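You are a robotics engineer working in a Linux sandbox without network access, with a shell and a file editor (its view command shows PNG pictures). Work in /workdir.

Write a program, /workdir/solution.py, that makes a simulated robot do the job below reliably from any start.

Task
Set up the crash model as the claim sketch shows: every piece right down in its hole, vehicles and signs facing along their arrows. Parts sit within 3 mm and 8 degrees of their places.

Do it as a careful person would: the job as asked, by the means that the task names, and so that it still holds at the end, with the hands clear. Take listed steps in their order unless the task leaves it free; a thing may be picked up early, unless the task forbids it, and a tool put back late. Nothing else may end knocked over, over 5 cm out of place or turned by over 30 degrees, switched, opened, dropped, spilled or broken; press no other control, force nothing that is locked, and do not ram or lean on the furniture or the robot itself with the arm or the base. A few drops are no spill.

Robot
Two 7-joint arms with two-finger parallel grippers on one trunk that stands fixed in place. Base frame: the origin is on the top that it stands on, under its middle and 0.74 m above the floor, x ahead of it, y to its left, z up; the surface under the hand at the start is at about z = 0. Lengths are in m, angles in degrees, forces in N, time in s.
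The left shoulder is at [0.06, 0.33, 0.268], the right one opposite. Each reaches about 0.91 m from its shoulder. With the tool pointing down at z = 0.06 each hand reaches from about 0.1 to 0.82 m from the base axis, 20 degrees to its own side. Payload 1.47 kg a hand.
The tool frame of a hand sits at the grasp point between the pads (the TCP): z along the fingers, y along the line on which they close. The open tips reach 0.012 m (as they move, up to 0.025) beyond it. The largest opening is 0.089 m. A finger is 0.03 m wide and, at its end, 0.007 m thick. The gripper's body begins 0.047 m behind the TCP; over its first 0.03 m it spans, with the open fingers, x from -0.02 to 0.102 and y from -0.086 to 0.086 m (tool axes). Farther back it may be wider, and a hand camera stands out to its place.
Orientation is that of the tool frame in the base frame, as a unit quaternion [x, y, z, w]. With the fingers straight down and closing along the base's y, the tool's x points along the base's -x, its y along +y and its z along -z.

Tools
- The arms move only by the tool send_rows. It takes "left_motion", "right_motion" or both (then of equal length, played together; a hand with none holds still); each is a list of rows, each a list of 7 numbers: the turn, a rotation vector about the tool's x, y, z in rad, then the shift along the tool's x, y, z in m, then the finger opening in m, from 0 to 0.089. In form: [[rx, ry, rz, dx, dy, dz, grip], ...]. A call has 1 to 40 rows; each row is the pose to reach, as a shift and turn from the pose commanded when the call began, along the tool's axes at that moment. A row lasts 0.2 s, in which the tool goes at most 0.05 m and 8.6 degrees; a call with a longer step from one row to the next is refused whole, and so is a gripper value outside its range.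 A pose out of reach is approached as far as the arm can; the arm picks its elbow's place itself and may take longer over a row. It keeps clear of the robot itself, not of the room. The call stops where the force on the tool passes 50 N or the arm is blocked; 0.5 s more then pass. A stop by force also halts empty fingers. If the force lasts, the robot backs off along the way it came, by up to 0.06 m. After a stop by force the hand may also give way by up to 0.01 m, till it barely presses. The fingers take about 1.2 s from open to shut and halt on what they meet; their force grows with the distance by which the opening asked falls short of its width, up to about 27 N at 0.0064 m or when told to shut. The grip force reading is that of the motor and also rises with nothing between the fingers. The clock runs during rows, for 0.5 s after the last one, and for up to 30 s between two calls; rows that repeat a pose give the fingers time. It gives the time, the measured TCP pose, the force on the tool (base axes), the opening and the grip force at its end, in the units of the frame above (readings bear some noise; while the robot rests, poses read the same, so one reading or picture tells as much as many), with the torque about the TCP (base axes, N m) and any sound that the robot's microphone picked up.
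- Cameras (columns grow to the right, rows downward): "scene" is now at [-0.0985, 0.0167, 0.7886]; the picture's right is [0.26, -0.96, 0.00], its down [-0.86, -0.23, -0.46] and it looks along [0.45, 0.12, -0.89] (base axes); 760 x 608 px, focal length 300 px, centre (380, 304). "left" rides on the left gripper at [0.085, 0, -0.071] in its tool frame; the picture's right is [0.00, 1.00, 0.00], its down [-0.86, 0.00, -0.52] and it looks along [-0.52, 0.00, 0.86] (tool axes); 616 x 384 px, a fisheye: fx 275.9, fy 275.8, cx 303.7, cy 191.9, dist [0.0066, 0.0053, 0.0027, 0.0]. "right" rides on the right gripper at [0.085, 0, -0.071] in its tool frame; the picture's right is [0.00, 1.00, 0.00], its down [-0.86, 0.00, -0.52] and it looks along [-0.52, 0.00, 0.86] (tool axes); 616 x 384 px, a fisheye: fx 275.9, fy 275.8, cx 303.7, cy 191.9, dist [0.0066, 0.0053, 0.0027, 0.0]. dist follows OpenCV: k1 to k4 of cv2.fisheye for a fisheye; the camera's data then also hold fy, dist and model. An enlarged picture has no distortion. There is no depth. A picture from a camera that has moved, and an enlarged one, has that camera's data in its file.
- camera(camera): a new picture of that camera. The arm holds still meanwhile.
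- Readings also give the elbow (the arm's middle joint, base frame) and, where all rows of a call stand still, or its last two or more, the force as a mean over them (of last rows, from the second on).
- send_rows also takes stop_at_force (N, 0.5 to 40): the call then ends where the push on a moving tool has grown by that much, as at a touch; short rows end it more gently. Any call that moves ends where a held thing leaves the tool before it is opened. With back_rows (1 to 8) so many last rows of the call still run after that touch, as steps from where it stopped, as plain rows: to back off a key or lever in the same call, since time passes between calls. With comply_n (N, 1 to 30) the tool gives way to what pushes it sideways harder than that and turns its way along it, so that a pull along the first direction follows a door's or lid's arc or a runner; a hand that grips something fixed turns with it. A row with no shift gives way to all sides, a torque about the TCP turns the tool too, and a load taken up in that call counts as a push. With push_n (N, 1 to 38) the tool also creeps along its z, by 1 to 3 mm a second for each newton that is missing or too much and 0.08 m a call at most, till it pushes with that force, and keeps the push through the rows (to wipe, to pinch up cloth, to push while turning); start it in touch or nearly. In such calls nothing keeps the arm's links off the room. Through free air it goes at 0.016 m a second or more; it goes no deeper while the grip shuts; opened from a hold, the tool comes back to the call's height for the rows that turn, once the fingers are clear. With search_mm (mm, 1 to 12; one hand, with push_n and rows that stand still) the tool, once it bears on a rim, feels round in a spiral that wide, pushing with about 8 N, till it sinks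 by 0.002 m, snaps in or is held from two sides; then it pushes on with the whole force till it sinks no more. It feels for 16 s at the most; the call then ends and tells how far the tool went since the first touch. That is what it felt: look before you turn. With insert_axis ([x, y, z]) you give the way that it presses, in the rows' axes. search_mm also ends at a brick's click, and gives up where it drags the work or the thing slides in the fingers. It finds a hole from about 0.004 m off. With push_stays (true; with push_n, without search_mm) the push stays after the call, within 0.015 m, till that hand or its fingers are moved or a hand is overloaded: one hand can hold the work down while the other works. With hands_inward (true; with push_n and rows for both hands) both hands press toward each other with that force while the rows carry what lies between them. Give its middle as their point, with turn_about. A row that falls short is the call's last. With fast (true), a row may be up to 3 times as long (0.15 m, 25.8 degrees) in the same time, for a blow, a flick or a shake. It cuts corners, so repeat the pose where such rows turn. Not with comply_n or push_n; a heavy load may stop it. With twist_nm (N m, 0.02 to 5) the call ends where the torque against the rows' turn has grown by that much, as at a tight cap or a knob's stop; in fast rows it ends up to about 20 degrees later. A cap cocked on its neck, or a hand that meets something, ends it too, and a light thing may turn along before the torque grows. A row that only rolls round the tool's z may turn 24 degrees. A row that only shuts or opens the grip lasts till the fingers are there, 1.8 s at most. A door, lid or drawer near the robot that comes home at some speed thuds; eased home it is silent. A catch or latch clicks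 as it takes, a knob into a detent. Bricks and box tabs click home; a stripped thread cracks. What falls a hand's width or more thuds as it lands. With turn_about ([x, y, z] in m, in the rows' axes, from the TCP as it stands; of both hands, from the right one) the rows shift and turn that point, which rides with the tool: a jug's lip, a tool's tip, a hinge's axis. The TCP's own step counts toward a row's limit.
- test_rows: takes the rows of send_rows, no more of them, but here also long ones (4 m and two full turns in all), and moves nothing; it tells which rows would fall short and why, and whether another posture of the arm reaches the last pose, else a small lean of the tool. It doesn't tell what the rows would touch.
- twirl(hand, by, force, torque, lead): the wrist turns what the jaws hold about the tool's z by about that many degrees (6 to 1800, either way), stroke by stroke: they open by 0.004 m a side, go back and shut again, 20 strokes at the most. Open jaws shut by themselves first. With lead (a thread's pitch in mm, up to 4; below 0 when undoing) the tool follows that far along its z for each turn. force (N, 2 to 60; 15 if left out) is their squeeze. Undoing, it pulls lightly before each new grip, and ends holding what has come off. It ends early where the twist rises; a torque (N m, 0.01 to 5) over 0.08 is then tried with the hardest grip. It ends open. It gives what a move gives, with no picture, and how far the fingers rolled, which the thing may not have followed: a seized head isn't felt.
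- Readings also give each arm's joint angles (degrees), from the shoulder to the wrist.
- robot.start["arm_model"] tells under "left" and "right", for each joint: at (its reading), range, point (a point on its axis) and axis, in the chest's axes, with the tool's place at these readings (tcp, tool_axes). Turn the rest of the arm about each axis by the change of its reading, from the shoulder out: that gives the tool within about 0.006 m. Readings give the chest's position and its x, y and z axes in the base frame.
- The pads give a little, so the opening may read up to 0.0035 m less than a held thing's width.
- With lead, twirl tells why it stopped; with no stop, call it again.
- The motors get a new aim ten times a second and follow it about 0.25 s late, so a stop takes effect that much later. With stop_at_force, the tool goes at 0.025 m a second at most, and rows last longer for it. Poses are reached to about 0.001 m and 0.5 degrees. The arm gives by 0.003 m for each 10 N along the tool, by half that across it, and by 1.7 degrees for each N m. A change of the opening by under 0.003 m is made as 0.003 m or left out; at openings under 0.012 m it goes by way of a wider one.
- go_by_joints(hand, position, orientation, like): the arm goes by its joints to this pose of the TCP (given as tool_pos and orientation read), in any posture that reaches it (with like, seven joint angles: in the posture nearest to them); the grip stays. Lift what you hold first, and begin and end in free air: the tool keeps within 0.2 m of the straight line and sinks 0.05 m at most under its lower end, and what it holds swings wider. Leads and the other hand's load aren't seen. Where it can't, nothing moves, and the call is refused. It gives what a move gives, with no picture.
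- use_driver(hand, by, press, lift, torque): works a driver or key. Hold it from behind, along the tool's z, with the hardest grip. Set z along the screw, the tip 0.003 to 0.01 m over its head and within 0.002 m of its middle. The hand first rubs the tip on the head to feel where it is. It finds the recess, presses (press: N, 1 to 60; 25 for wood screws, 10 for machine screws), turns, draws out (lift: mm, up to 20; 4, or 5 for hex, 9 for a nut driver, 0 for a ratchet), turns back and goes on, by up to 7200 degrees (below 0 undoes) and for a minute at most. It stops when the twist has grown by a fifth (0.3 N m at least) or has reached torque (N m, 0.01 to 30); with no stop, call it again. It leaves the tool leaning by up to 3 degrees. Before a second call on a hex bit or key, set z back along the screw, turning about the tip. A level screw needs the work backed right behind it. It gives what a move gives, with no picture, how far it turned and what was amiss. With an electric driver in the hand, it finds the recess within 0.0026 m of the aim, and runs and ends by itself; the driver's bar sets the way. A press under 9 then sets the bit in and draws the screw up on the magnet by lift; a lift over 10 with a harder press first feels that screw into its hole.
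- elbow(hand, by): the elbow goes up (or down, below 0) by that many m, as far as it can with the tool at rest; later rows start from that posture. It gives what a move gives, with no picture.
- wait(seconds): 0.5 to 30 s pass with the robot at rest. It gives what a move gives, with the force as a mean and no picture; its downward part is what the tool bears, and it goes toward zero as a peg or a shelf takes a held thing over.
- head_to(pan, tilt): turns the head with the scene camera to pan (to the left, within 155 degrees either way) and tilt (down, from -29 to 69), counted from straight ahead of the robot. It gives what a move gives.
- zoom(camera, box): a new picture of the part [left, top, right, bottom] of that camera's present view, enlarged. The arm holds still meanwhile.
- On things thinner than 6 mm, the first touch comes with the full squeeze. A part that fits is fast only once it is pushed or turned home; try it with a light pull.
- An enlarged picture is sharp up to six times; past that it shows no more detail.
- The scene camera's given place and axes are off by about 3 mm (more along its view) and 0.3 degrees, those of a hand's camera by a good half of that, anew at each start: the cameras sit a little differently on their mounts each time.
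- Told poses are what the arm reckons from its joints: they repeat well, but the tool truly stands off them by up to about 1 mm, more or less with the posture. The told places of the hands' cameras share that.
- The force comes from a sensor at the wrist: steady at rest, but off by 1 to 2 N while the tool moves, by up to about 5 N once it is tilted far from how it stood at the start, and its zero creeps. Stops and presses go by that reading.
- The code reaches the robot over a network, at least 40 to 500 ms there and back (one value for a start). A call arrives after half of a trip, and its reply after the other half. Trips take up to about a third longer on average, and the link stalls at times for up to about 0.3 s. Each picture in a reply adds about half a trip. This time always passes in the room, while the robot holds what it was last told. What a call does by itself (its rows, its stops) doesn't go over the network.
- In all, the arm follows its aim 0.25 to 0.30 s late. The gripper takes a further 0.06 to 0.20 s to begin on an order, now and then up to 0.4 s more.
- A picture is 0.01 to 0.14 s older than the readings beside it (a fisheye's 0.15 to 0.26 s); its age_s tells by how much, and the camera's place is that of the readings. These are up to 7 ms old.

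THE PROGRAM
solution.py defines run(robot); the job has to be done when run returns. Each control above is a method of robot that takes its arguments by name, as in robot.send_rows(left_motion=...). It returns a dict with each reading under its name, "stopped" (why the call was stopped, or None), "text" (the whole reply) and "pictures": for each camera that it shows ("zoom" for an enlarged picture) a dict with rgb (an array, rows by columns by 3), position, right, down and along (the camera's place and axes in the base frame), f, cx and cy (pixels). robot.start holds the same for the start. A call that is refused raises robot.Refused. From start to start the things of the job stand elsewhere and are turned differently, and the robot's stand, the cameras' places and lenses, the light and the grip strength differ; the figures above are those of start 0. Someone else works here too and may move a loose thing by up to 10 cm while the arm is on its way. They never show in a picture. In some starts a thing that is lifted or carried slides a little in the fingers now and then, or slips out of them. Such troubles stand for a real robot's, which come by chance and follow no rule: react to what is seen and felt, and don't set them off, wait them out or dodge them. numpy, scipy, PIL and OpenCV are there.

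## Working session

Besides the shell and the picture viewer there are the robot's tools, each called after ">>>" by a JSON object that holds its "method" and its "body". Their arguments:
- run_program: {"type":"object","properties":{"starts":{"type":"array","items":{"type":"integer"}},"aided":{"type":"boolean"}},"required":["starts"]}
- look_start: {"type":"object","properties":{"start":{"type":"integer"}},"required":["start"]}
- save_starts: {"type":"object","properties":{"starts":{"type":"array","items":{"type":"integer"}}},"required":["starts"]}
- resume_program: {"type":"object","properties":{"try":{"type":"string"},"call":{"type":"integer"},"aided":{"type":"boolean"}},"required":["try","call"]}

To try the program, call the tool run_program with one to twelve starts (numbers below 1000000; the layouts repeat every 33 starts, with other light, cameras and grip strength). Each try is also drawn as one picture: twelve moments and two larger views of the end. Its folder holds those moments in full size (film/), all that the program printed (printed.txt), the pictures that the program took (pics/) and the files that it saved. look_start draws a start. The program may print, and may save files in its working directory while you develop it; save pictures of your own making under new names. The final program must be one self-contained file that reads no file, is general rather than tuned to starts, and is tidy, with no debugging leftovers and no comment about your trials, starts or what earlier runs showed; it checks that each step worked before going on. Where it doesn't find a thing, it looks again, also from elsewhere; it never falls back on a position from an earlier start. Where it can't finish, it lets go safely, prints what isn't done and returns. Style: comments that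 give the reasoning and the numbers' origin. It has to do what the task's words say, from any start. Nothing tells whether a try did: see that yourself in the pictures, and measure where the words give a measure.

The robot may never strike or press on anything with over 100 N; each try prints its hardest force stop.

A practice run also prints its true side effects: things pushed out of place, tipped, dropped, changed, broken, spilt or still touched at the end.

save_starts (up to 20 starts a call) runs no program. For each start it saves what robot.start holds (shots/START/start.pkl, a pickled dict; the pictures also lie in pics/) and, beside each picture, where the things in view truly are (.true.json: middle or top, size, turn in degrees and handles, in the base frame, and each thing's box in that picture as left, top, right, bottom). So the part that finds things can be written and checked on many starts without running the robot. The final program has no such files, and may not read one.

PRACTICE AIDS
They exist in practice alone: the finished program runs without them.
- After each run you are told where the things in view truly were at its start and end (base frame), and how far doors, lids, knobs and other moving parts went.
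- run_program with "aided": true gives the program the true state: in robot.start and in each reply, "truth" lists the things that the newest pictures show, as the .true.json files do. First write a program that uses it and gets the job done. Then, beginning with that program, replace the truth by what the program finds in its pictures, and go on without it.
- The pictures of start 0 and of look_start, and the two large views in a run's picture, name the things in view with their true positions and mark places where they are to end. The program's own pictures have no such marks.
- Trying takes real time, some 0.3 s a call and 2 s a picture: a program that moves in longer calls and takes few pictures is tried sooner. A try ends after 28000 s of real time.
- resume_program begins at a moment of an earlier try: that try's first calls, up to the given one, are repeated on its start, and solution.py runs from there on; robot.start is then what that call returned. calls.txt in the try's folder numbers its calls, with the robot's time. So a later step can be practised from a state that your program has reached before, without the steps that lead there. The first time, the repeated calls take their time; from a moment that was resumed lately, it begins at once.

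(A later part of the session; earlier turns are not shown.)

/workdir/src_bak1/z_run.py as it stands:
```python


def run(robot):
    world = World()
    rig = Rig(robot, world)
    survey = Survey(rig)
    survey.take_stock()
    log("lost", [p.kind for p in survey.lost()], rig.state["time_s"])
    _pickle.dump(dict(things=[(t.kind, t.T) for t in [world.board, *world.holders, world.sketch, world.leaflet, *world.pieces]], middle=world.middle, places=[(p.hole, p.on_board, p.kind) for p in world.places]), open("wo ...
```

```bash
cd /workdir; cat src/i_survey.py src/j_job.py src/z_run.py
```

```text
# ---------------------------------------------------------------- taking stock

# Large pieces are looked for first: once found, they can't be taken for smaller ones.
SEARCH_ORDER = [(*VEHICLES, "tree"), (*SIGNS, "marker", "barrel", "lamp"), ("hydrant",)]
SURE = 0.5     # least trust in a sighting


class Survey:
    """Finds the things on the desk and keeps track of them."""

    def __init__(self, rig):
        self.rig, self.world = rig, rig.world
        self.mirages = []       # (kind, place) where a close look showed no such piece

    def take_stock(self):
        world = self.world
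        for arm in self.rig.arms.values():        # straight up first: nothing is known of the desk yet
            arm.line(shifted(arm.aim, np.array([-0.05, 0, 0.12])))
        self.park()
        self.find_furnishings([world.board, world.sketch, world.leaflet, *world.holders])
        if world.board.T is None or world.sketch.T is None:
            raise Setback("the board or the sketch is not to be seen")
        pairs = [[world.board], [world.sketch, world.leaflet], world.holders]
        world.middle = np.median([np.mean([thing.T[1, 3] for thing in pair]) for pair in pairs
                                  if all(thing.T is not None for thing in pair)])
        seen = world.board.T
        for arm in self.rig.arms.values():
            self.calibrate(arm)
            arm.park()
        error = (world.board.T - seen)[:3, 3]        # the head's camera is off by what a hand's finds the board moved
        if norm(error) < 0.02:
            self.rig.scene_error = error
            for thing in world.known([world.board]):
                thing.T = flat_pose(thing, *(thing.T[:3, 3] + error)[:2], yaw_of(thing.T))
        self.read_sketch()
        self.complete()

    def park(self):
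        for arm in self.rig.arms.values():
            arm.park()

    def wide_views(self):
        """Ever other views of the desk as a whole."""
        for pan in (None, 0, 25, -25):
            if pan is not None:
                self.rig.turn_head(pan)
            yield self.rig.look("scene", np.array([0.3, self.world.middle + (pan or 0) * 0.01, 0]), 480)
        for hand, side in SIDES.items():
            yield self.rig.look(hand, np.array([0.35, 0.3 * side, 0]), 330)

    def find_furnishings(self, missing):
        """Finds the board, stands or holders, wherever they are on the desk; tells whether all were found."""
        for view in self.wide_views():
            for thing in list(missing):
                T, share = find_flat(self.rig.expect(view, thing), thing, self.world.ground(thing))
                log(thing.kind, None if T is None else (T[:3, 3] / MM, "yaw %.1f share %.2f" % (yaw_of(T) / DEG, share)))  #dbg
                if share > 0.5:
                    self.world.shift(thing, T)
                    missing = [other for other in missing if other is not thing]
                    if thing is self.world.board:
                        self.balance(view)
            if not missing:
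                return True
        return False

    def balance(self, view):
        """Takes the colour cast out of a view, and of that camera's later ones."""
        gain = colour_cast(self.rig.expect(view, self.world.board), self.world.board.T)
        if gain is not None:
            self.rig.gains[view.name] = self.rig.gains[view.name] * gain
            view.tint(gain)

    def calibrate(self, arm):
        """Measures how a hand's camera sits on its mount.

        Where the pads show gives that across the line of sight, the board's known height along it.
        """
        board = self.world.board
        self.go_and_see(arm, board.T[:3, 3], 0.3)
        view = self.rig.look(arm.hand, carry(arm.tool, Z * 0.02), 520)
        T, board_share = fit_edges(BOARD, board.T, self.rig.expect(view, board), stiffness(0.01, 2 * DEG), (16, 8, 4, 3))
        self.balance(view)
        view.expect([])
        pads, share = fit_edges(Shape(finger_parts(arm.gap)[:4]), arm.tool, view, stiffness(2 * MM, 0.05 * DEG), (14, 8, 4, 3))
        if min(share, board_share) > 0.4:
            error, sight = arm.tool[:3, 3] - pads[:3, 3], carry(arm.tool, Z * 0.005) - view.origin
            error += sight * (BOARD_TOP - T[2, 3] - error[2]) / sight[2]
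            arm.camera_error = arm.tool[:3, :3].T @ error
            board.T = flat_pose(board, *(T[:3, 3] + error)[:2], yaw_of(T))
        log("pads", arm.hand, arm.camera_error / MM, "shares %.2f %.2f" % (share, board_share), board.T[:3, 3] / MM)  #dbg

    def read_sketch(self):
        """Reads the sketch with the scene camera or, where that leaves doubt, with a hand's."""
        sketch = self.world.sketch
        middle = carry(sketch.T @ MAP, np.zeros(3))
        for camera in ("scene", "right", "left"):
            if camera != "scene":
                self.go_and_see(self.rig.arms[camera], middle, 0.36, (50, 35, 65), towards=-sketch.T[:3, 1])
            view = self.rig.look(camera, middle, 1200 if camera == "scene" else 450)
            T = fit_edges(SKETCH, sketch.T, self.rig.expect(view, sketch), stiffness(0.01, 2 * DEG), (12, 8, 5, 3, 3))[0]
            self.world.places = read_sketch(view, T, self.world.board)
            self.park()
            if self.world.places:
                return
        raise Setback("the sketch can't be read")

    def viewpoints(self, arm, point, distance, heights, towards):
        """Tool poses from which the hand's camera has a free sight of a point, the handiest first.

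        `heights` are elevations in degrees, in order of preference; `towards` is a preferred side.
        """
        obstacles = self.world.obstacles() + arm.robot_blocks()
        points, room = gripper_balls(round(FULLY_OPEN / MM), False)
        options = []
        for rank, azimuth in product(range(len(heights)), np.arange(0, 360, 30) * DEG):
            elevation = heights[rank] * DEG
            outward = np.array([np.cos(azimuth) * np.cos(elevation), np.sin(azimuth) * np.cos(elevation), np.sin(elevation)])
            right = np.array([np.sin(azimuth), -np.cos(azimuth), 0])
            T = pose(np.column_stack([right, np.cross(right, outward), -outward]), point + distance * outward) @ inverse(CAMERA)
            cost = arm.posture(T, obstacles)[1]
            if np.isfinite(cost) and clearance(obstacles, carry(T, points), room) > 0.025:
                sight = point + np.arange(0.055, distance, 0.01)[:, None] * outward
                hidden = clearance(obstacles, sight) < 0.012
                options.append((cost + 0.5 * rank + 4 * hidden + 0.3 * angle_between(T, arm.tool) - 4 * outward @ towards, T))
        return [T for _, T in sorted(options, key=lambda option: option[0])]

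    def go_and_see(self, arm, point, distance, heights=(65, 80, 50), towards=np.zeros(3)):
        arm.other.park()
        for T in self.viewpoints(arm, point, distance, heights, towards)[:4]:
            try:
                return arm.travel(T, FULLY_OPEN)
            except NoWay:
                continue
        raise NoWay("no viewpoint can be reached")

    def send_a_camera(self, point, distance, **wishes):
        """Brings the handier arm's camera to see a point; gives that arm, or None."""
        for arm in sorted(self.rig.arms.values(), key=lambda arm: -point[1] * SIDES[arm.hand] - 0.1 * arm.other.parked):
            try:
                self.go_and_see(arm, point, distance, **wishes)
                return arm
            except NoWay:
                continue
        return None

    def lost(self):
        return [piece for piece in self.world.pieces if piece.T is None]

    def spot(self, views, any_way=False, sure=SURE):
        """Looks for the lost pieces in some views."""
        ground = self.world.ground()
        for kinds in SEARCH_ORDER:
            found = [sighting for kind in kinds if any(piece.kind == kind for piece in self.lost()) for view in views
                     for sighting in sightings(self.rig.expect(view), kind, ground, self.world.on_desk, any_way)]
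            found = [sighting for sighting in found if sighting.trust > sure + 0.15 * sum(
                kind == sighting.kind and norm(place - sighting.centre) < 0.02 for kind, place in self.mirages)]
            for sighting in sorted(found, key=lambda sighting: -sighting.merit):
                piece = next((piece for piece in self.lost() if piece.kind == sighting.kind), None)
                if piece:
                    self.rig.expect(sighting.view)        # what has been found since may explain it
                    sighting.weigh()
                    if sighting.trust > sure and all(norm(other.centre - sighting.centre) > 0.018
                                                     for other in self.world.known() if other in self.world.pieces):
                        piece.T, piece.measured, piece.place = sighting.T, False, None
                        log("  found", piece.kind, sighting.view.name, "%.2f" % sighting.trust, (piece.centre / MM).round(), "up %.2f" % piece.T[2, 2])  #dbg

    def search(self):
        """Searches the desk till no piece is lost: from the head, then by hand where the head can't see.

        A second round looks at everything by hand, also for pieces that lean on something.
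        """
        desk = grid(np.arange(-0.04, 0.62, 0.02), self.world.middle + np.arange(-0.6, 0.61, 0.02), (0.025,))
        desk = desk[self.world.on_desk(desk)]
        self.park()
        views = [self.rig.look("scene", np.array([x, self.world.middle + y, 0]), 1600)
                 for x, y in product((0.07, 0.25, 0.47), (-0.45, -0.15, 0.15, 0.45))]
        self.spot(views)
        self.spot(views)        # with most things explained, the faint ones stand out
        for thorough in (False, True):
            unseen = desk if thorough else self.beyond(desk, views)
            while self.lost() and len(unseen):
                crowd = norm(unseen[:, None] - unseen) < 0.11
                near = crowd[np.argmax(crowd.sum(1))]
                point = unseen[near].mean(0)
                unseen = unseen[~near]
                arm = self.send_a_camera(point, 0.38)
                if arm:
                    view = self.rig.look(arm.hand, point, 720)
                    self.spot([view], thorough, SURE - 0.1 * thorough)
                    unseen = self.beyond(unseen, [view])
            if not thorough:
                self.spot(views, True)

    def beyond(self, points, views):
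        """Those points round which no view would show a whole piece."""
        for view in views:
            around = points[:, None] + 0.025 * np.array([X, -X, Y, -Y]) + 0.03 * Z
            points = points[~self.rig.expect(view).shows(*view.project(around)).all(1)]
        return points

    def examine(self, piece, view, reach=0.045):
        """Measures a piece in a close view, against the poses and kinds that it could be taken for.

        Tells whether it is there, within `reach` of where it was thought to be.
        """
        ground, centre = self.world.ground(), piece.centre
        self.rig.expect(view, piece)
        kinds = SIGNS if piece.kind in SIGNS and not piece.measured else [piece.kind]
        found = [rival for kind in kinds for rival in with_rivals(Sighting(view, kind, ground, piece.T), ground)]
        if not piece.measured or found[0].trust < 0.75:
            for kind in kinds:
                found += with_rivals(Sighting(view, kind, ground, drawn_to_colours(view, kind, piece.T)), ground)
                found += sightings(view, kind, ground, lambda points: norm((points - centre)[:, :2]) < reach, True, 2)
        best = max(found, key=lambda sighting: sighting.merit)
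        if piece.measured and found[0].merit > 0.85 * best.merit:        # a near tie is no reason to doubt what was seen before
            best = found[0]
        log("  examined", piece.kind, "as", best.kind, "%.2f" % best.trust, (best.centre / MM).round(1), "moved %.1f" % (norm(best.centre - centre) / MM), "up %.2f gap %.1f" % (best.T[2, 2], best.gap / MM), "plain" if best.plain else "")  #dbg
        if best.kind != piece.kind or best.trust < SURE:
            return False
        rivals = [other.merit for other in found if other.kind != best.kind or norm(other.T[:3, 2] - best.T[:3, 2]) > 0.6
                  or (not is_round(best.kind) and angle_between(other.T, best.T) > 0.6)]
        log("    rival %.2f" % (max(rivals, default=0) / best.merit))  #dbg
        same = piece.measured and norm(best.centre - centre) < 6 * MM and best is found[0]
        piece.T, piece.measured = best.T, same or (best.plain and max(rivals, default=0) < 0.8 * best.merit)
        return True

    def close_up(self, arm, piece):
        """A picture that the piece half fills, or as near to that as the camera allows."""
        distance = norm(piece.centre - carry(arm.tool, CAMERA[:3, 3]))
        return self.rig.look(arm.hand, piece.centre, min(1600, 308 * distance / (piece.shape.radius + 0.03)))

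    def in_sight(self, arm, piece):
        """Whether a hand's camera, where it is, has a good view of a piece."""
        camera = arm.tool @ CAMERA
        sight = piece.centre - camera[:3, 3]
        way = camera[:3, 3] + sight * np.linspace(0, 1, 40)[:, None]
        fingers = gripper_shape(round(arm.gap / MM), False)
        rays = (carry(piece.T, piece.shape.corners) - camera[:3, 3]) @ arm.tool[:3, :3]
        return (norm(sight) < 0.36 and unit(sight) @ camera[:3, 2] > np.cos(30 * DEG)
                and clearance(self.world.obstacles([piece]) + TRUNK_BLOCKS, way[:-4]) > 0.01
                and not np.isfinite(fingers.cast(CAMERA[:3, 3], rays)[0]).any())

    def confirm(self, piece, attempt):
        """Looks closely at a piece, each attempt from another side, and at what else is in doubt there."""
        side = np.zeros(3) if attempt == 0 else turn(Z * attempt * 110 * DEG) @ X
        if piece.kind in SIGNS and piece.T[2, 2] > 0.7:        # a sign that stands is best seen from before or behind
            side += 0.7 * piece.T[:3, 0] * np.sign(piece.T[0, 0] * -1)
        arm = self.send_a_camera(piece.centre, 0.25, heights=(55, 70, 45), towards=side)
        if arm is None:
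            return self.give_up_on(piece)
        for other in self.world.pieces:
            if other.T is not None and not other.measured and (other is piece or self.in_sight(arm, other)):
                view = self.close_up(arm, other)
                self.refit_slabs(view)
                if not self.examine(other, view) and other is piece:
                    self.give_up_on(piece)
                    self.spot([view], True)

    def give_up_on(self, piece):
        """The piece isn't where it was thought to be. Only a surer sighting there will count from now on."""
        self.mirages.append((piece.kind, piece.centre))
        piece.lose()

    def refit_slabs(self, view):
        """Corrects the holders by what shows of them in a close view."""
        for holder in self.world.holders:
            if holder.T is not None and len(self.rig.expect(view, holder).outline(HOLDER, holder.T, 100)[0]) > 25:
                T, share = fit_flat(view, holder, holder.T, (24, 12, 5, 3), 4 * MM)
                log("    holder moved", ((T - holder.T)[:3, 3] / MM).round(1), "share %.2f" % share)  #dbg
                if share > 0.55:
                    holder.T = flat_pose(holder, *T[:2, 3], yaw_of(T))

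    def complete(self):
        """Searches and looks till every piece is known for sure, or three rounds are spent."""
        for attempt in range(3):
            if self.lost():
                self.search()
            for piece in sorted(self.world.pieces, key=lambda piece: 0 if piece.T is None else -piece.centre[1]):
                if piece.T is not None and not piece.measured:
                    self.confirm(piece, attempt)


# ---------------------------------------------------------------- doing the job

class Job:
    def __init__(self, robot):
        self.world = World()
        self.rig = Rig(robot, self.world)
        self.survey, self.planner = Survey(self.rig), Planner(self.rig)

    def work(self):
        self.survey.take_stock()
        for _ in range(60):
            plan = self.next_plan()
            if plan is None:
                break
            try:
                self.move(plan)
            except Setback as setback:
                log("SETBACK", setback)  #dbg
                plan.piece.failures += 1
                self.recover()
        self.survey.park()

    def next_plan(self):
        """A move for the first piece in the leaflet's order that can be moved."""
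        for last_resort, piece in product((False, True), self.world.pieces):
            if piece.T is not None and not piece.place and piece.moves + piece.failures < 9:
                plan = self.planner.plan(piece, last_resort)
                if plan:
                    return plan
                log("no plan for", piece.kind)  #dbg
        return None

    def move(self, plan):
        log("MOVE", describe(plan), "t=%.0f" % self.rig.state["time_s"])  #dbg
        plan = self.approach(plan)
        self.pick(plan)
        self.put(plan.arm)

    def recover(self):
        for arm in self.rig.arms.values():
            if arm.load:
                raise Setback("stuck with a load")
        self.survey.complete()

    def approach(self, plan):
        """Looks at the piece from just before the grip, till the plan holds for what is seen there."""
        piece = plan.piece
        for _ in range(4):
            arm = plan.arm
            arm.other.park()
            arm.travel(backed(piece.T @ plan.grip, STANDOFF), plan.width + 2 * TO_TAKE)
            view = self.survey.close_up(arm, piece)
            self.survey.refit_slabs(view)
            if not self.survey.examine(piece, view):
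                self.survey.give_up_on(piece)
                raise Setback(f"the {piece.kind} is not where it was")
            compare(self.rig, piece)  #dbg
            plan = self.planner.plan(piece)
            if plan is None:
                raise Setback(f"the {piece.kind} can't be taken")
            log("  replan", describe(plan))  #dbg
            if plan.arm is arm and arm.is_near(backed(piece.T @ plan.grip, STANDOFF)):
                return plan
        raise Setback(f"no grip on the {piece.kind} holds good")

    def pick(self, plan):
        arm, piece = plan.arm, plan.piece
        tool, opening, ground = piece.T @ plan.grip, plan.width + 2 * TO_TAKE, self.world.ground()
        arm.line(backed(tool, STANDOFF - 0.015), opening)
        arrived = arm.line(tool, stop_at_force=6)
        if arrived:
            arm.fingers(0)
        log("  gripped", arrived, "gap %.1f of %.1f" % (arm.gap / MM, plan.width / MM))  #dbg
        if not arrived or abs(arm.gap - plan.width) > 3.5 * MM:
            arm.fingers(opening)
            arm.line(backed(tool, STANDOFF), step=0.02)
            raise Setback(f"the {piece.kind} didn't come between the pads")
        turned_freely = is_round(piece.kind) and not ground.seated(piece.T)
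        piece.moves += 1
        arm.hold(piece, inverse(arm.tool) @ tool @ inverse(plan.grip))
        arm.line(shifted(arm.aim, Z * 0.015), stop_at_force=12)
        arm.line(shifted(arm.aim, Z * 0.03), step=0.02)
        arm.check_load()
        self.measure_load(arm, self.survey.close_up(arm, piece), turned_freely)

    def measure_load(self, arm, view, turned_freely=False):
        """Measures how the piece sits in the fingers."""
        piece = arm.load
        self.rig.expect(view, piece)
        px = MM * view.f / norm(piece.centre - view.origin)
        reaches = [int(np.clip(mm * px, 2, 24)) for mm in (2, 1.2, 0.6, 0.4)]
        prior = stiffness((0.7 * MM, 0.7 * MM, 1.5 * MM), 2 * DEG)
        if is_round(piece.kind):
            prior[3:, 3:] = stiffness(1, np.array([2, 2, 10]) * DEG, piece.T[:3, :3])[3:, 3:]
        yaws = np.arange(0, 90, 15) * DEG if turned_freely else [0]
        fits = [fit_edges(piece.shape, piece.T @ pose(turn(Z * yaw)), [view], prior, reaches) for yaw in yaws]
        T, share, _ = max(fits, key=lambda fit: fit[1])
        if turned_freely:  #dbg
            log("    yaws", ["%.0f:%.2f" % (turn_of((inverse(piece.T) @ fit[0])[:3, :3])[2] / DEG % 90, fit[1]) for fit in fits])  #dbg
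        log("  in hand: share %.2f moved" % share, (inverse(arm.tool) @ T - arm.held)[:3, 3] / MM, turn_of((inverse(piece.T) @ T)[:3, :3]) / DEG)  #dbg
        arm.hold(piece, inverse(arm.tool) @ T)
        compare(self.rig, piece)  #dbg

    def measure_slab(self, slab, view, doubt):
        T, share = fit_flat([self.rig.expect(view, slab)], slab, slab.T, (16, 8, 4, 3), doubt)
        log("  slab: share %.2f moved" % share, (T - slab.T)[:3, 3] / MM, turn_of(T[:3, :3] @ slab.T[:3, :3].T) / DEG)  #dbg
        if share > 0.5:
            self.world.shift(slab, T)
        return share > 0.5

    def put(self, arm):
        piece = arm.load
        for _ in range(4):
            plan = self.planner.plan(piece)
            if plan is None:
                raise Setback(f"no place for the {piece.kind}")
            place = plan.place
            log("  put", describe(plan))  #dbg
            arm.travel(shifted(place.T @ plan.grip, Z * HOVER))
            view = self.rig.look(arm.hand, (piece.centre + place.T[:3, 3]) / 2, 450)
            if place.slab and not self.measure_slab(place.slab, view, 8 * MM):
                self.survey.park()
                self.survey.find_furnishings([place.slab])
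                continue
            self.measure_load(arm, view)
            break
        if place.slab:
            self.insert(arm, place)
        else:
            arm.line(shifted(place.T @ inverse(arm.held), Z * 0.015))
            arm.line(shifted(place.T @ inverse(arm.held), Z * -0.003), step=0.002, stop_at_force=3)
        self.let_go(arm)
        self.check(arm, piece, place)

    def insert(self, arm, place):
        piece = arm.load

        def over(height):
            return shifted(place.T, Z * (PEG_LENGTH + height)) @ inverse(arm.held)

        for attempt in range(4):
            arm.line(over(12 * MM), step=0.03)
            view = self.rig.look(arm.hand, piece.T[:3, 3], 650)
            self.measure_slab(place.slab, view, 3 * MM)
            self.measure_load(arm, view)
            arm.line(over(3 * MM), stop_at_force=5)
            before = piece.T
            arm.send([arm.aim] * 10, push_n=8, comply_n=1, insert_axis=(-arm.aim[2, :3]).tolist())
            left = (piece.T - place.T)[2, 3]
            log("  pushed: left %.1f" % (left / MM), "drift", (piece.T - before)[:3, 3] / MM, turn_of(piece.T[:3, :3] @ before[:3, :3].T) / DEG, "force", self.rig.state[arm.hand + "_contact_force"])  #dbg
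            if left < 3 * MM:
                return

    def let_go(self, arm):
        arm.load = None
        arm.fingers(arm.gap + 2 * TO_LET_GO)
        arm.line(backed(arm.aim, STANDOFF), step=0.02)

    def check(self, arm, piece, place):
        piece.T = place.T
        view = self.rig.look(arm.hand, piece.centre, 750)
        if place.slab:
            self.measure_slab(place.slab, view, 3 * MM)
        if not self.survey.examine(piece, view):
            self.survey.give_up_on(piece)
            raise Setback(f"the {piece.kind} didn't stay")
        if place.slab:
            px = MM * view.f / norm(piece.centre - view.origin)
            reaches = [int(np.clip(mm * px, 2, 24)) for mm in (2, 1.2, 0.6)]
            T, share, _ = fit_edges(piece.shape, piece.T, [view], stiffness((0.3 * MM, 0.3 * MM, 4 * MM), 2 * DEG), reaches, place.T)
            off = inverse(place.T) @ T
            log("  check: share %.2f" % share, off[:3, 3] / MM, turn_of(off[:3, :3]) / DEG)  #dbg
            compare(self.rig, piece)  #dbg
            if off[2, 3] < 1.5 * MM and norm(off[:2, 3]) < 2 * MM and place.kind:
                piece.T, piece.place = place.T, place.drawn


def run(robot):
    job = Job(robot)
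    try:
        job.work()
    except Setback as setback:
        print("Stopped:", setback)
    undone = [piece.kind for piece in job.world.pieces if not piece.place]
    log("END", undone, job.rig.state["time_s"])  #dbg
    print("Not in place: " + ", ".join(undone) if undone else "The model is set up.")
```

```bash
cd /workdir; cat dev/dbg.py; cat dev/lib.py; cat dev/lg.sh; cat dev/show.py; cat dev/t16.py; cat dev/t20.py; ls runs
```

```text
import pickle as _pickle, time as _time  #dbg
np.set_printoptions(precision=2, suppress=True, linewidth=170)  #dbg
_N = [0]  #dbg
def log(*a):  #dbg
    with open("log.txt", "a") as f: print("[%.0f]" % _time.process_time(), *a, file=f)  #dbg
def keep(rig, view, picture):  #dbg
    _N[0] += 1  #dbg
    w = rig.world  #dbg
    things = [(t.kind, t.T, t.measured) for t in [w.board, *w.holders, w.sketch, w.leaflet, *w.pieces]]  #dbg
    st = {k: v for k, v in rig.state.items() if k not in ("pictures", "text", "arm_model")}  #dbg
    pic = dict(picture, rgb=cv2.imencode(".png", picture["rgb"])[1])  #dbg
    held = {h: (a.load.kind if a.load else None, a.held) for h, a in rig.arms.items()}  #dbg
    _pickle.dump(dict(pic=pic, camera=view.camera, name=view.name, gain=rig.gains[view.name], things=things, middle=w.middle, state=st, held=held), open("v%03d.pkl" % _N[0], "wb"))  #dbg
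    log("  picture", _N[0], view.name, "t=%.0f" % rig.state["time_s"])  #dbg
_NAMES={'model car':'car','model pickup':'pickup','model van':'van','model bus':'bus','impact marker':'marker','model hydrant':'hydrant','model barrel':'barrel','stop sign':'stop sign','speed limit sign':'speed sign','school sign':'school sign','model tree':'tree','model street lamp':'lamp'}  #dbg
def compare(rig, piece):  #dbg
    ts = [t for t in rig.state.get("truth") or [] if _NAMES.get(t["name"]) == piece.kind]  #dbg
    if ts:  #dbg
        t = min(ts, key=lambda t: norm(piece.centre - t["centre"])); m = 90 if is_round(piece.kind) else 360  #dbg
        log("      truth: err", ((piece.centre - t["centre"]) / MM).round(1), "yaw %.0f" % ((yaw_of(piece.T) / DEG + 90 * (piece.kind in SIGNS) - t["yaw"] + m / 2) % m - m / 2), "tilt %.0f/%d" % (np.arccos(min(piece.T[2, 2], 1)) / DEG, t["tilt"]), "z", t["centre"][2])  #dbg
def describe(p):  #dbg
    lean = lambda T: np.degrees(np.arccos(min(1, -T[2, 2]))) * (-1 if T[2, 0] < 0 else 1)  #dbg
    tip = carry(p.grip, Z * fingertip(p.width)) / MM  #dbg
    return '%s up %.2f %s w%.0f tip %s lean %.0f/%.0f cost %.1f -> %s' % (p.piece.kind, p.piece.T[2, 2], p.arm.hand, p.width / MM, tip.round(0), lean(p.piece.T @ p.grip), lean(p.place.T @ p.grip), p.cost, 'OWN' if p.place.kind else 'hole' if p.place.slab else 'flat %s' % p.place.T[2, :3].round(1))  #dbg
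import glob,sys,pickle,os
def source(upto='z'):
    return ''.join(open(f).read() for f in sorted(glob.glob('/workdir/src/*.py')) if os.path.basename(f)[0]<=upto)
exec(compile(source(),'/workdir/all.py','exec'))
open('/workdir/all.py','w').write(source())
np.set_printoptions(precision=3,suppress=True,linewidth=170)
sys.path.insert(0,'/workdir/dev')
from mont import mont
NAMES={'model car':'car','model pickup':'pickup','model van':'van','model bus':'bus','impact marker':'marker','model hydrant':'hydrant','model barrel':'barrel','stop sign':'stop sign','speed limit sign':'speed sign','school sign':'school sign','model tree':'tree','model street lamp':'lamp'}
def cam_of(p): return pose(Rotation.from_matrix(np.column_stack([p['right'],p['down'],p['along']])).as_matrix(),p['position'])
def overlay(view,items,scale=1,crop=None,flip=True,reach=3,plain=False):
    im=np.clip(view.rgb,0,255).astype(np.uint8)[:,:,::-1].copy()
    im=(255*(im/255.)**0.75).astype(np.uint8)
    im=cv2.resize(im,None,fx=scale,fy=scale,interpolation=cv2.INTER_CUBIC)
    allp=[]
    for shape,T in items:
        pts,n,tg,w,inner=view.edges(shape,T,reach)
        px=view.project(carry(T,pts))[0]
        for p,t,ww,nn in zip(px,tg,w,n):
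            ok=ww>0.25 and abs((p-t)@nn)<1.3
            q=(p+0.5)*scale-0.5
            cv2.circle(im,(int(q[0]*16),int(q[1]*16)),12,(0,255,0) if ok else (255,0,255),-1,cv2.LINE_AA,4)
        allp.append(view.project(carry(T,shape.corners))[0])
    if crop:
        p=allp[0]; c=((p.min(0)+p.max(0))/2*scale).astype(int); h=int((p.max(0)-p.min(0)).max()*scale*0.58)+4
        im=cv2.getRectSubPix(im,(2*h,2*h),(float(c[0]),float(c[1]))); im=cv2.resize(im,(crop,crop),interpolation=cv2.INTER_AREA if 2*h>crop else cv2.INTER_CUBIC)
    return im[::-1,::-1].copy() if flip else im
import json,time
def rect(v,T,xr,yr,s):
    P=grid(np.arange(yr[1],yr[0],-1/s)-.5/s,np.arange(xr[0],xr[1],1/s)+.5/s,[0])[:,[1,0,2]]*MM
    uv,d=v.project(carry(T,P)); n=int(round((xr[1]-xr[0])*s))
    return cv2.remap(v.rgb,uv.reshape(-1,n,2).astype(np.float32),None,cv2.INTER_LINEAR)
def loadpic(path):
    j=json.load(open(path+'.json')); j={k:(np.array(v) if isinstance(v,list) else v) for k,v in j.items()}; j['rgb']=cv2.imread(path+'.png')[:,:,::-1].copy(); return j
def wire(v,items,gamma=0.6):
    im=np.clip(v.rgb,0,255).astype(np.uint8)[:,:,::-1].copy(); im=(255*(im/255.)**gamma).astype(np.uint8)
    for sh,T in items:
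        for so in sh.solids:
            px,d=v.project(carry(T,so.corners))
            if d.min()>0.012: cv2.polylines(im,[cv2.convexHull((px*16).astype(np.int32))],True,(0,255,0),1,cv2.LINE_AA,4)
    return im
def log(*a): print(*a)
def keep(*a): pass
class FakeRobot:
    class Refused(Exception): pass
    def __init__(s,st): s.start=st
def restore(run,n):
    """rig and view as they were at picture n of a run"""
    d=pickle.load(open('/workdir/runs/%s/v%03d.pkl'%(run,n),'rb')); d['pic']['rgb']=cv2.imdecode(d['pic']['rgb'],1)
    w=World(); rig=Rig(FakeRobot(dict(d['state'],pictures={})),w); w.middle=d['middle']
    for t,(k,T,m) in zip([w.board,*w.holders,w.sketch,w.leaflet,*w.pieces],d['things']): t.T,t.measured=T,m
    v=View(d['pic'],d['camera'],d['gain']); v.name=d['name']; v.body=[(TRUNK,pose())]+[p for a in rig.arms.values() for p in a.parts(v.name)]
    rig.expect(v); v.d=d
    return rig,v
def truth(n):
    out=[]
    for cam in ('scene','left','right'):
        j=json.load(open('/workdir/shots/%d/pics/000_%s.true.json'%(n%33,cam)))
        for t in (j if isinstance(j,list) else j['things']):
            if not any(t['name']==o['name'] and norm(np.array(t['centre'])-o['centre'])<1e-3 for o in out): out.append(t)
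    return out
#!/bin/bash
# lg.sh run t0 t1 : log between robot times
awk -v a=$2 -v b=$3 '{ if (match($0,/t=[0-9]+/)) t=substr($0,RSTART+2,RLENGTH-2)+0; if (t>=a && t<=b) print }' runs/$1/log.txt | grep -v "missed by [2-4]\.\|rival\|holder moved" | sed 's/^\[[0-9]*\] *//; s/  */ /g; s/picture \([0-9]*\) \([a-z]\)[a-z]* t=/#\1\2 t=/' | cut -c1-160 | awk '/^#/{printf "%s ", $0; next}{print}'
exec(open('/workdir/dev/lib.py').read())
# usage: show.py run n1 n2 ... [-c cols] [-s scale] [-w]
import argparse
a=argparse.ArgumentParser(); a.add_argument('run'); a.add_argument('n',nargs='+'); a.add_argument('-c',type=int,default=3); a.add_argument('-s',type=float,default=0.8); a.add_argument('-p',action='store_true'); a=a.parse_args()
ims=[]
for n in a.n:
    run=a.run
    if ':' in n: run,n=n.split(':')
    rig,v=restore(run,int(n))
    items=[] if a.p else [(t.shape,t.T) for t in rig.world.known()]
    for h,(k,held) in v.d['held'].items():
        if k and held is not None and not a.p: items.append((SHAPES[k],rig.arms[h].tool@held))
    im=wire(v,items,0.75)
    if v.name!='scene': im=im[::-1,::-1].copy()
    im=cv2.resize(im,None,fx=a.s,fy=a.s,interpolation=cv2.INTER_AREA); cv2.putText(im,'%s %s'%(n,v.name),(5,18),0,0.6,(0,255,255),2); ims.append(im)
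mont(ims,a.c)
exec(open('/workdir/dev/lib.py').read())
def world_of(run):
    n=max(int(f[-7:-4]) for f in glob.glob('runs/%s/v*.pkl'%run))
    rig,v=restore(run,n); W=pickle.load(open('runs/%s/world.pkl'%run,'rb')); w=rig.world
    for t,(k,T) in zip([w.board,*w.holders,w.sketch,w.leaflet,*w.pieces],W['things']): t.T=T; t.measured=True
    w.places=[Place(w.board,T,k) for h,T,k in W['places']]
    return rig
def desc(p):
    piece=p.piece; take=piece.T@p.grip; put=p.place.T@p.grip
    lean=lambda T:np.degrees(np.arccos(-T[2,2]))*(-1 if T[2,0]<0 else 1)
    tip=carry(p.grip,Z*fingertip(p.width))/MM
    return '%-11s up %5.2f %-5s w%2.0f tip %-20s lean %4.0f/%4.0f cost %.1f -> %s'%(piece.kind,piece.T[2,2],p.arm.hand,p.width/MM,tip.round(0),lean(take),lean(put),p.cost,'OWN' if p.place.kind else 'hole' if p.place.slab else 'flat %s'%p.place.T[2,:3].round(1))
def simulate(rig,verbose=True):
    w=rig.world; pl=Planner(rig); t00=time.time(); n=0
    while n<30:
        for piece in w.pieces:
            if piece.place or piece.T is None: continue
            t=time.time(); p=pl.plan(piece)
            if p: break
            print('   no plan for',piece.kind,'%.1fs'%(time.time()-t))
        else: break
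        if verbose or not p.place.kind or p.cost>9 or time.time()-t>5: print(desc(p),'%.1fs'%(time.time()-t))
        piece.T=p.place.T; n+=1
        if p.place.kind: piece.place=p.place.drawn
    print('moves',n,'left',[p.kind for p in w.pieces if not p.place],'%.0fs'%(time.time()-t00))
if __name__=='__main__':
    for k in []:
        t=time.time(); g=grips_of(k); print(k,len(g),sum(len(x.poses) for x in g),sorted({round(x.width/MM) for x in g}),'%.1fs'%(time.time()-t))
    for run in sys.argv[1:]: print(run); simulate(world_of(run),False)
exec(open('/workdir/dev/t16.py').read().split("if __name__")[0])
W=pickle.load(open('runs/012_start1/world.pkl','rb'))
def at(run,n):
    rig,v=restore(run,n); w=rig.world; w.places=[Place(w.board,T,k) for h,T,k in W['places']]
    for p in w.pieces:
        for pl in w.places:
            if p.T is not None and pl.kind==p.kind and norm((p.T-pl.T)[:3,3])<0.003: p.place=pl
    for h,(k,held) in v.d['held'].items():
        if k:
            a=rig.arms[h]; p=min((p for p in w.pieces if p.kind==k),key=lambda p:norm((p.T-a.tool@held)[:3,3])); a.hold(p,held); a.grip=0
    return rig,v
if __name__=='__main__':
  for run,n,i in (('013_start1',86,6),('013_start13',32,0)):
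    rig,v=at(run,n); w=rig.world; piece=w.pieces[i]; piece.measured=True
    p=Planner(rig).plan(piece); print(desc(p)); arm=p.arm; T=backed(piece.T@p.grip,STANDOFF)
    q,c=arm.posture(T,w.obstacles()+arm.robot_blocks()); print(np.degrees(arm.joints).round(),np.degrees(q).round(),c,T[:3,3],T[:3,2])
    tools,balls=forward(arm.hand,np.linspace(arm.joints,q,10)); pts,room=gripper_balls(89,False)
    print((clearance(w.obstacles(),carry(tools,pts),room)/MM).round()); print([(clearance([b],carry(tools,pts),room,.1).min()/MM).round() for b in arm.robot_blocks()]); print([(clearance([b],balls[:,4:],LINK_RADII[4:],.1).min()/MM).round() for b in arm.robot_blocks()])
002_start1
004_start0
005_start0
006_start0
006_start1
006_start2
006_start3
006_start4
006_start5
007_start0
007_start1
007_start13
007_start2
007_start27
007_start3
007_start4
008_start0
008_start16
008_start19
008_start6
009_start0
010_start0
010_start27
010_start6
011_start17
011_start26
011_start27
011_start31
011_start6
012_start1
012_start13
012_start19
012_start22
012_start26
012_start31
013_start1
013_start13
013_start22
014_start1
```

```bash
cd /workdir; bash dev/lg.sh 013_start1 130 420 | head -120
```

```text
#32r t=134 examined barrel as barrel 0.92 [ 407.1 -337. 15.9] moved 2.4 up 1.00 gap -0.2 plain
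#33r t=134 examined school sign as school sign 0.85 [ 286.7 -310.6 39.1] moved 1.5 up 1.00 gap 0.0 
#34r t=138 examined school sign as school sign 0.89 [ 286.7 -309.5 39. ] moved 1.1 up 1.00 gap -0.0 
#35r t=149 examined school sign as school sign 0.93 [ 287.8 -312. 39.2] moved 2.7 up 1.00 gap 0.1 plain
MOVE car up 1.00 left w24 tip [12. 0. 22.] lean -29/-30 cost 5.4 -> OWN t=149
#36l t=159 examined car as car 0.84 [183.1 424.1 15.2] moved 0.8 up 1.00 gap -0.9 plain
truth: err [ 0.1 0.1 -0.8] yaw -0 tilt 1/0 z 0.016
replan car up 1.00 left w24 tip [12. 0. 22.] lean -29/-30 cost 3.2 -> OWN
gripped True gap 23.9 of 24.0
#37l t=167 in hand: share 0.89 moved [-0.79 0.09 0.31] [ 0.02 -0.86 -0.31]
truth: err [-0.7 -0.9 -0.8] yaw -1 tilt 0/0 z 0.061
put car up 1.00 left w24 tip [12. -0. 22.] lean -29/-29 cost 0.9 -> OWN
#38l t=170 slab: share 0.95 moved [-0.95 -0.84 -0.12] [ 0.11 -0.02 -0.11]
in hand: share 0.93 moved [-0.72 -0.67 -0.33] [-0.19 -0.72 0.12]
truth: err [-0.1 -1.1 -1. ] yaw 0 tilt 0/1 z 0.112
#39l t=172 slab: share 0.87 moved [-0.08 0.32 -0.31] [0.15 0. 0.05]
in hand: share 0.89 moved [0.84 0.18 0.23] [ 0.31 0.11 -0.08]
truth: err [-0.1 -1.1 -0.6] yaw -0 tilt 0/1 z 0.048
pushed: left -0.5 drift [ -0.1 -0.44 -13.5 ] [-0.31 0. -0. ] force [-0.3, 0.7, 7.6]
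#40l t=179 slab: share 0.92 moved [-0.59 0.46 -0.26] [ 0.09 0.07 -0.03]
examined car as car 0.83 [327.1 160.6 26. ] moved 0.5 up 1.00 gap -0.3 plain
check: share 0.82 [-0.08 0.02 -0.6 ] [ 0.2 0.75 -0.18]
truth: err [-0.9 0.6 -1. ] yaw -0 tilt 1/0 z 0.027
MOVE pickup up 1.00 left w24 tip [-9. 0. 20.] lean -10/-10 cost 2.9 -> OWN t=179
#41l t=186 examined pickup as pickup 0.88 [140.2 62.4 17.7] moved 0.4 up 1.00 gap -0.3 plain
truth: err [ 0.2 -0.6 -0.3] yaw 0 tilt 0/0 z 0.018
replan pickup up 1.00 left w24 tip [-9. 0. 20.] lean -10/-10 cost 1.4 -> OWN
gripped True gap 23.9 of 24.0
#42l t=194 in hand: share 0.90 moved [-0.41 0.16 0.73] [ 0.83 0.09 -0.03]
truth: err [-0.3 -0.2 -1.2] yaw 0 tilt 1/1 z 0.064
put pickup up 1.00 left w24 tip [-8. 0. 20.] lean -10/-10 cost 0.5 -> OWN
#43l t=197 slab: share 0.98 moved [ 1.1 -0.77 0.39] [-0.13 -0.2 -0.02]
in hand: share 0.85 moved [-0.16 -0.3 0.13] [ 0.09 -0.13 -0.04]
truth: err [-0.1 0. -1. ] yaw -0 tilt 0/0 z 0.114
#44l t=199 slab: share 0.98 moved [ 0.17 -0.2 0.37] [ 0. -0.03 -0.03]
in hand: share 0.93 moved [ 0.28 -0.01 -0.71] [ 0.3 0.06 -0.04]
truth: err [ 0.1 -0.3 -0.8] yaw -0 tilt 1/0 z 0.05
pushed: left -0.0 drift [ 0.16 0.2 -12.19] [ 0.25 -0.08 0.1 ] force [-1.7, 1.8, 9.1]
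#45l t=206 slab: share 0.98 moved [ 0.31 0.26 -0.26] [-0.01 -0.15 0.09]
examined pickup as pickup 0.85 [320.5 87.1 28.2] moved 0.3 up 1.00 gap -0.6 plain
check: share 0.86 [-0.19 0.04 -0.53] [ 0.14 0.27 -0.04]
truth: err [ 0.5 0.1 -0.8] yaw -0 tilt 0/0 z 0.029
MOVE van up 0.94 left w24 tip [-11. 0. 26.] lean 20/40 cost 4.4 -> OWN t=206
#46l t=216 examined van as van 0.87 [ 90.6 -88.6 19. ] moved 1.5 up 0.94 gap -0.3 plain
truth: err [-0.4 0.4 0. ] yaw 0 tilt 20/20 z 0.019
replan van up 0.94 left w24 tip [-11. 0. 26.] lean 20/40 cost 2.9 -> OWN
gripped True gap 25.2 of 24.0
#47l t=225 in hand: share 0.89 moved [ 0.2 0.07 -0.22] [-0.91 0.44 0.24]
truth: err [-1.1 0.3 -0.1] yaw -0 tilt 19/20 z 0.064
put van up 0.94 left w25 tip [-11. -0. 26.] lean 20/39 cost 1.3 -> OWN
#48l t=229 slab: share 0.98 moved [-0.62 -1.52 0.18] [-0.32 0.23 0.05]
in hand: share 0.77 moved [ 0.52 0.09 -0.51] [-0.74 -0.08 0.68]
truth: err [ 0.1 -1.2 0.1] yaw 1 tilt 1/1 z 0.116
#49l t=231 slab: share 0.97 moved [-0.56 0.33 0.01] [-0.02 -0.02 0.03]
in hand: share 0.76 moved [-0.2 0.47 0.21] [-0.29 -0.06 -0.7 ]
truth: err [-0.8 -1.1 0.8] yaw -0 tilt 0/1 z 0.05
pushed: left 0.1 drift [ 0.48 -0.72 -11.79] [-0.28 -0.23 0.09] force [-0.7, 0.8, 7.5]
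#50l t=238 slab: share 0.97 moved [ 0.43 -0.38 0.05] [ 0.01 -0.02 -0.02]
examined van as van 0.81 [372. -6.1 31.1] moved 0.7 up 1.00 gap 0.6 plain
check: share 0.82 [ 0.19 -0.1 0.35] [ 1.27 0.41 -0.02]
truth: err [ 0. -1.1 0.1] yaw 0 tilt 1/0 z 0.031
MOVE bus up 0.96 left w24 tip [-2. 0. 21.] lean -6/10 cost 2.1 -> OWN t=238
#51l t=246 examined bus as bus 0.86 [364. 624.6 20.6] moved 1.1 up 0.96 gap -0.8 plain
truth: err [ 0. 0.6 -1.4] yaw 0 tilt 17/16 z 0.022
replan bus up 0.96 left w24 tip [-2. 0. 21.] lean -7/10 cost 0.6 -> OWN
gripped True gap 23.9 of 24.0
#52l t=255 in hand: share 0.90 moved [-0.68 -0.6 0.05] [-0.51 -0.47 -0.36]
truth: err [-0.2 -0.5 -0.5] yaw -0 tilt 17/16 z 0.066
put bus up 0.96 left w24 tip [-1. 0. 21.] lean -7/11 cost 0.1 -> OWN
#53l t=258 slab: share 0.83 moved [ 0.53 1.46 -0.54] [ 0.2 -0.04 -0.02]
in hand: share 0.90 moved [ 0.13 -0.19 -0.6 ] [-0.35 -0.09 -0.08]
truth: err [ 0. 0.1 -0.4] yaw -0 tilt 0/1 z 0.12
#54l t=260 slab: share 0.94 moved [-0.11 -0.15 0.25] [ 0.04 -0.01 -0.02]
in hand: share 0.91 moved [ 0.26 1.02 -0.42] [0.73 0.1 0.39]
truth: err [ 0.4 -0.4 0.1] yaw -0 tilt 0/1 z 0.053
pushed: left 0.2 drift [ 0.47 -0.7 -10.94] [-0.01 0.68 0.11] force [0.7, -0.5, 4.6]
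#55l t=267 slab: share 0.92 moved [0.36 0.32 0.15] [ 0.02 0.06 -0. ]
examined bus as bus 0.94 [438.8 141.9 32.5] moved 0.4 up 1.00 gap 0.1 plain
check: share 0.94 [-0.21 -0.11 -0.14] [ 0.1 -0.68 0.15]
truth: err [ 0.8 -0.1 -0.5] yaw -0 tilt 1/0 z 0.033
MOVE marker up 1.00 left w14 tip [ 9. -2. 34.] lean -10/-10 cost 3.0 -> OWN t=267
#56l t=275 examined marker as marker 0.96 [ 319.6 -194.3 40.6] moved 1.3 up 1.00 gap 0.6 plain
truth: err [-2.4 -0.3 0.6] yaw 7 tilt 0/0 z 0.04
replan marker up 1.00 left w14 tip [-3. 0. 32.] lean -10/-10 cost 1.6 -> OWN
gripped True gap 14.0 of 14.0
#57l t=283 in hand: share 0.93 moved [-0.52 0.26 0.64] [-0.27 -0.04 -7.06]
truth: err [-1.6 0.2 0.7] yaw 0 tilt 0/0 z 0.085
put marker up 1.00 left w14 tip [-3. 0. 32.] lean -10/-10 cost 0.2 -> OWN
#58l t=286 slab: share 0.98 moved [-1.88 0.34 -0.41] [-0.04 0.23 0.09]
in hand: share 0.85 moved [ 0.68 0.51 -0.32] [ 0.17 -1.07 -0.87]
truth: err [-2.4 -0.2 0.5] yaw -1 tilt 1/0 z 0.127
#59l t=288 slab: share 0.98 moved [-0.53 -0.28 0.34] [-0.06 0.34 -0.17]
in hand: share 0.75 moved [-0.08 -0.75 -0.58] [-0.13 -0.52 -0.6 ]
truth: err [-3.3 0.1 1.3] yaw -1 tilt 0/1 z 0.061
pushed: left 1.5 drift [ 0.41 0.11 -11.19] [ 0.1 -0.12 0.12] force [0.4, 0.3, 6.0]
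#60l t=295 slab: share 0.97 moved [ 0.43 -0.47 0.26] [-0.04 -0.15 0.07]
examined marker as marker 0.81 [380.3 107.7 42.7] moved 0.8 up 1.00 gap 0.6 plain
check: share 0.81 [-0.26 0.09 0.67] [-0.02 0.07 -0.2 ]
truth: err [-1.7 -0.3 0.7] yaw -11 tilt 0/0 z 0.042
MOVE hydrant up 1.00 left w15 tip [ 9. -4. 11.] lean -10/-10 cost 4.2 -> OWN t=295
#61l t=307 examined hydrant as hydrant 0.92 [488. 482.4 17.8] moved 0.6 up 1.00 gap 0.3 plain
truth: err [-3. 0.4 -0.2] yaw -0 tilt 0/0 z 0.018
replan hydrant up 1.00 left w15 tip [ 9. -4. 11.] lean -10/-10 cost 2.7 -> OWN
gripped True gap 15.7 of 15.0
#62l t=315 yaws ['1:0.90', '2:0.91', '28:0.76', '45:0.75', '79:0.84', '89:0.90']
in hand: share 0.91 moved [-0.93 0.18 -0.28] [ 1.86 -0.71 1.64]
truth: err [-2.4 0.5 0.3] yaw 1 tilt 2/2 z 0.063
put hydrant up 1.00 left w16 tip [ 8. -4. 11.] lean -9/-11 cost 0.6 -> OWN
#63l t=322 slab: share 0.97 moved [ 1.86 -0.12 -0.59] [ 0.05 -0.54 0.08]
in hand: share 0.86 moved [-0.28 -0.32 0.31] [-0.03 -1.33 -0.67]
truth: err [ 1.9 -0.8 1.1] yaw -0 tilt 1/0 z 0.113
#64l t=324 slab: share 0.96 moved [-1. 0.02 0.22] [-0.14 -0.08 -0.04]
in hand: share 0.94 moved [-1.19 0.73 0.4 ] [0.11 1.01 0.36]
truth: err [ 1.1 -1. 0.5] yaw 0 tilt 1/1 z 0.048
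pushed: left 0.4 drift [ 1.39 -0.15 -11.59] [ 0.09 -0.14 -0.01] force [-1.2, 0.3, 8.3]
#65l t=331 slab: share 0.96 moved [ 0.87 -0.44 0.09] [0.04 0.02 0.02]
examined hydrant as hydrant 0.88 [280. 185.7 28.3] moved 0.7 up 1.00 gap -0.1 plain
check: share 0.87 [ 0.45 -0.46 0.96] [-1.64 -2.86 0.91]
truth: err [-0. -0.3 -0.7] yaw 1 tilt 3/0 z 0.029
MOVE barrel up 1.00 left w15 tip [ -3. -12. 10.] lean -21/-20 cost 3.8 -> OWN t=331
```

```bash
cd /workdir; cat runs/014_start1/log.txt | cut -c1-420 | head -40; cat dev/e5.py | head -60
```

```text
[1] {'stopped': None, 'text': "left hand would fall short: row 26, 27, 28, 29, 30, 31, 32, 33, 34, 35, 36, 37, 38, 39, 40 (row 26: the arm would meet the robot's body; short by 0.008 m and 0.0 degrees; no clear posture reaches the last pose from here)", 'left hand would fall short': "row 26, 27, 28, 29, 30, 31, 32, 33, 34, 35, 36, 37, 38, 39, 40 (row 26: the arm would meet the robot's body; short by 0.008 m and 0.0 d
[1] {'stopped': None, 'text': 'left hand would fall short: row 1, 2, 12, 13, 14, 15, 16, 17, 18, 19, 20, 21, 22, 23, 24, 25, 26, 27, 28, 29, 30, 31, 32, 33, 34, 35, 36, 37, 38, 39, 40 (row 1: the arm is stretched; short by 0.045 m and 0.0 degrees; no clear posture reaches the last pose from here)', 'left hand would fall short': 'row 1, 2, 12, 13, 14, 15, 16, 17, 18, 19, 20, 21, 22, 23, 24, 25, 26, 27, 28, 29, 30, 31,
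def run(robot):
    b=Bot(robot); F=open('log.txt','w'); h='right'
    def say(*a): print(*a,file=F,flush=True)
    C=pose(down(np.radians(90)),[0.33,0.0,0.15]); 
    b.joints('left',pose(down(0),[0.3,0.55,0.3])); b.joints(h,C)
    def err(tag):
        T=b.T(h); say('%-14s t=%.1f'%(tag,b.st['time_s']),((T[:3,3]-C[:3,3])*1000).round(1),np.degrees(rotvec(T[:3,:3]@C[:3,:3].T)).round(2),np.degrees(b.q(h)).round(1),b.st['stopped'])
    def go(T,n=1,hold=0,**k):
        nonlocal C
        D=inv(C)@T; rv=rotvec(D[:3,:3])
        b.call('send_rows',right_motion=[list(rv*min(1,(i+1)/n))+list(D[:3,3]*min(1,(i+1)/n))+[0.089] for i in range(n+hold)],**k); C=T
    def sh(d,a=0): return pose(Rz(np.radians(a))@C[:3,:3],C[:3,3]+np.array(d)/1000)
    err('joints')
    for i in range(3): go(C); err('zero')
    b.call('wait',seconds=1); err('wait')
    for i in range(4): go(sh([0.5,0,0])); err('x+.5')
    for i in range(4): go(sh([-0.5,0,0])); err('x-.5')
    for i in range(3): go(sh([0,0,-4]),2); err('z-4')
    for i in range(2): go(sh([0,0,40]),1); err('z+40')
    for i in range(2): go(sh([0,0,-40]),1,2); err('z-40 hold2')
    go(sh([0,-280,0]),2,fast=True); err('fast y-280')
    go(C); err('zero')
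    go(sh([0,280,0]),3,1,fast=True); err('fast y+280')
    go(sh([0,0,0],-92),4); err('roll 92')
    go(sh([0,-200,0],92),4,fast=True); err('roll+move fast')
    go(sh([0,200,0],-32),5); err('roll+move')
    T=sh([0,-200,0],32); b.joints(h,T); C=T; err('joints')
    T=sh([0,0,30]); b.joints(h,T); C=T; err('joints small')
    T=sh([0,0,0],-170); b.joints(h,T); C=T; err('joints 170')
```

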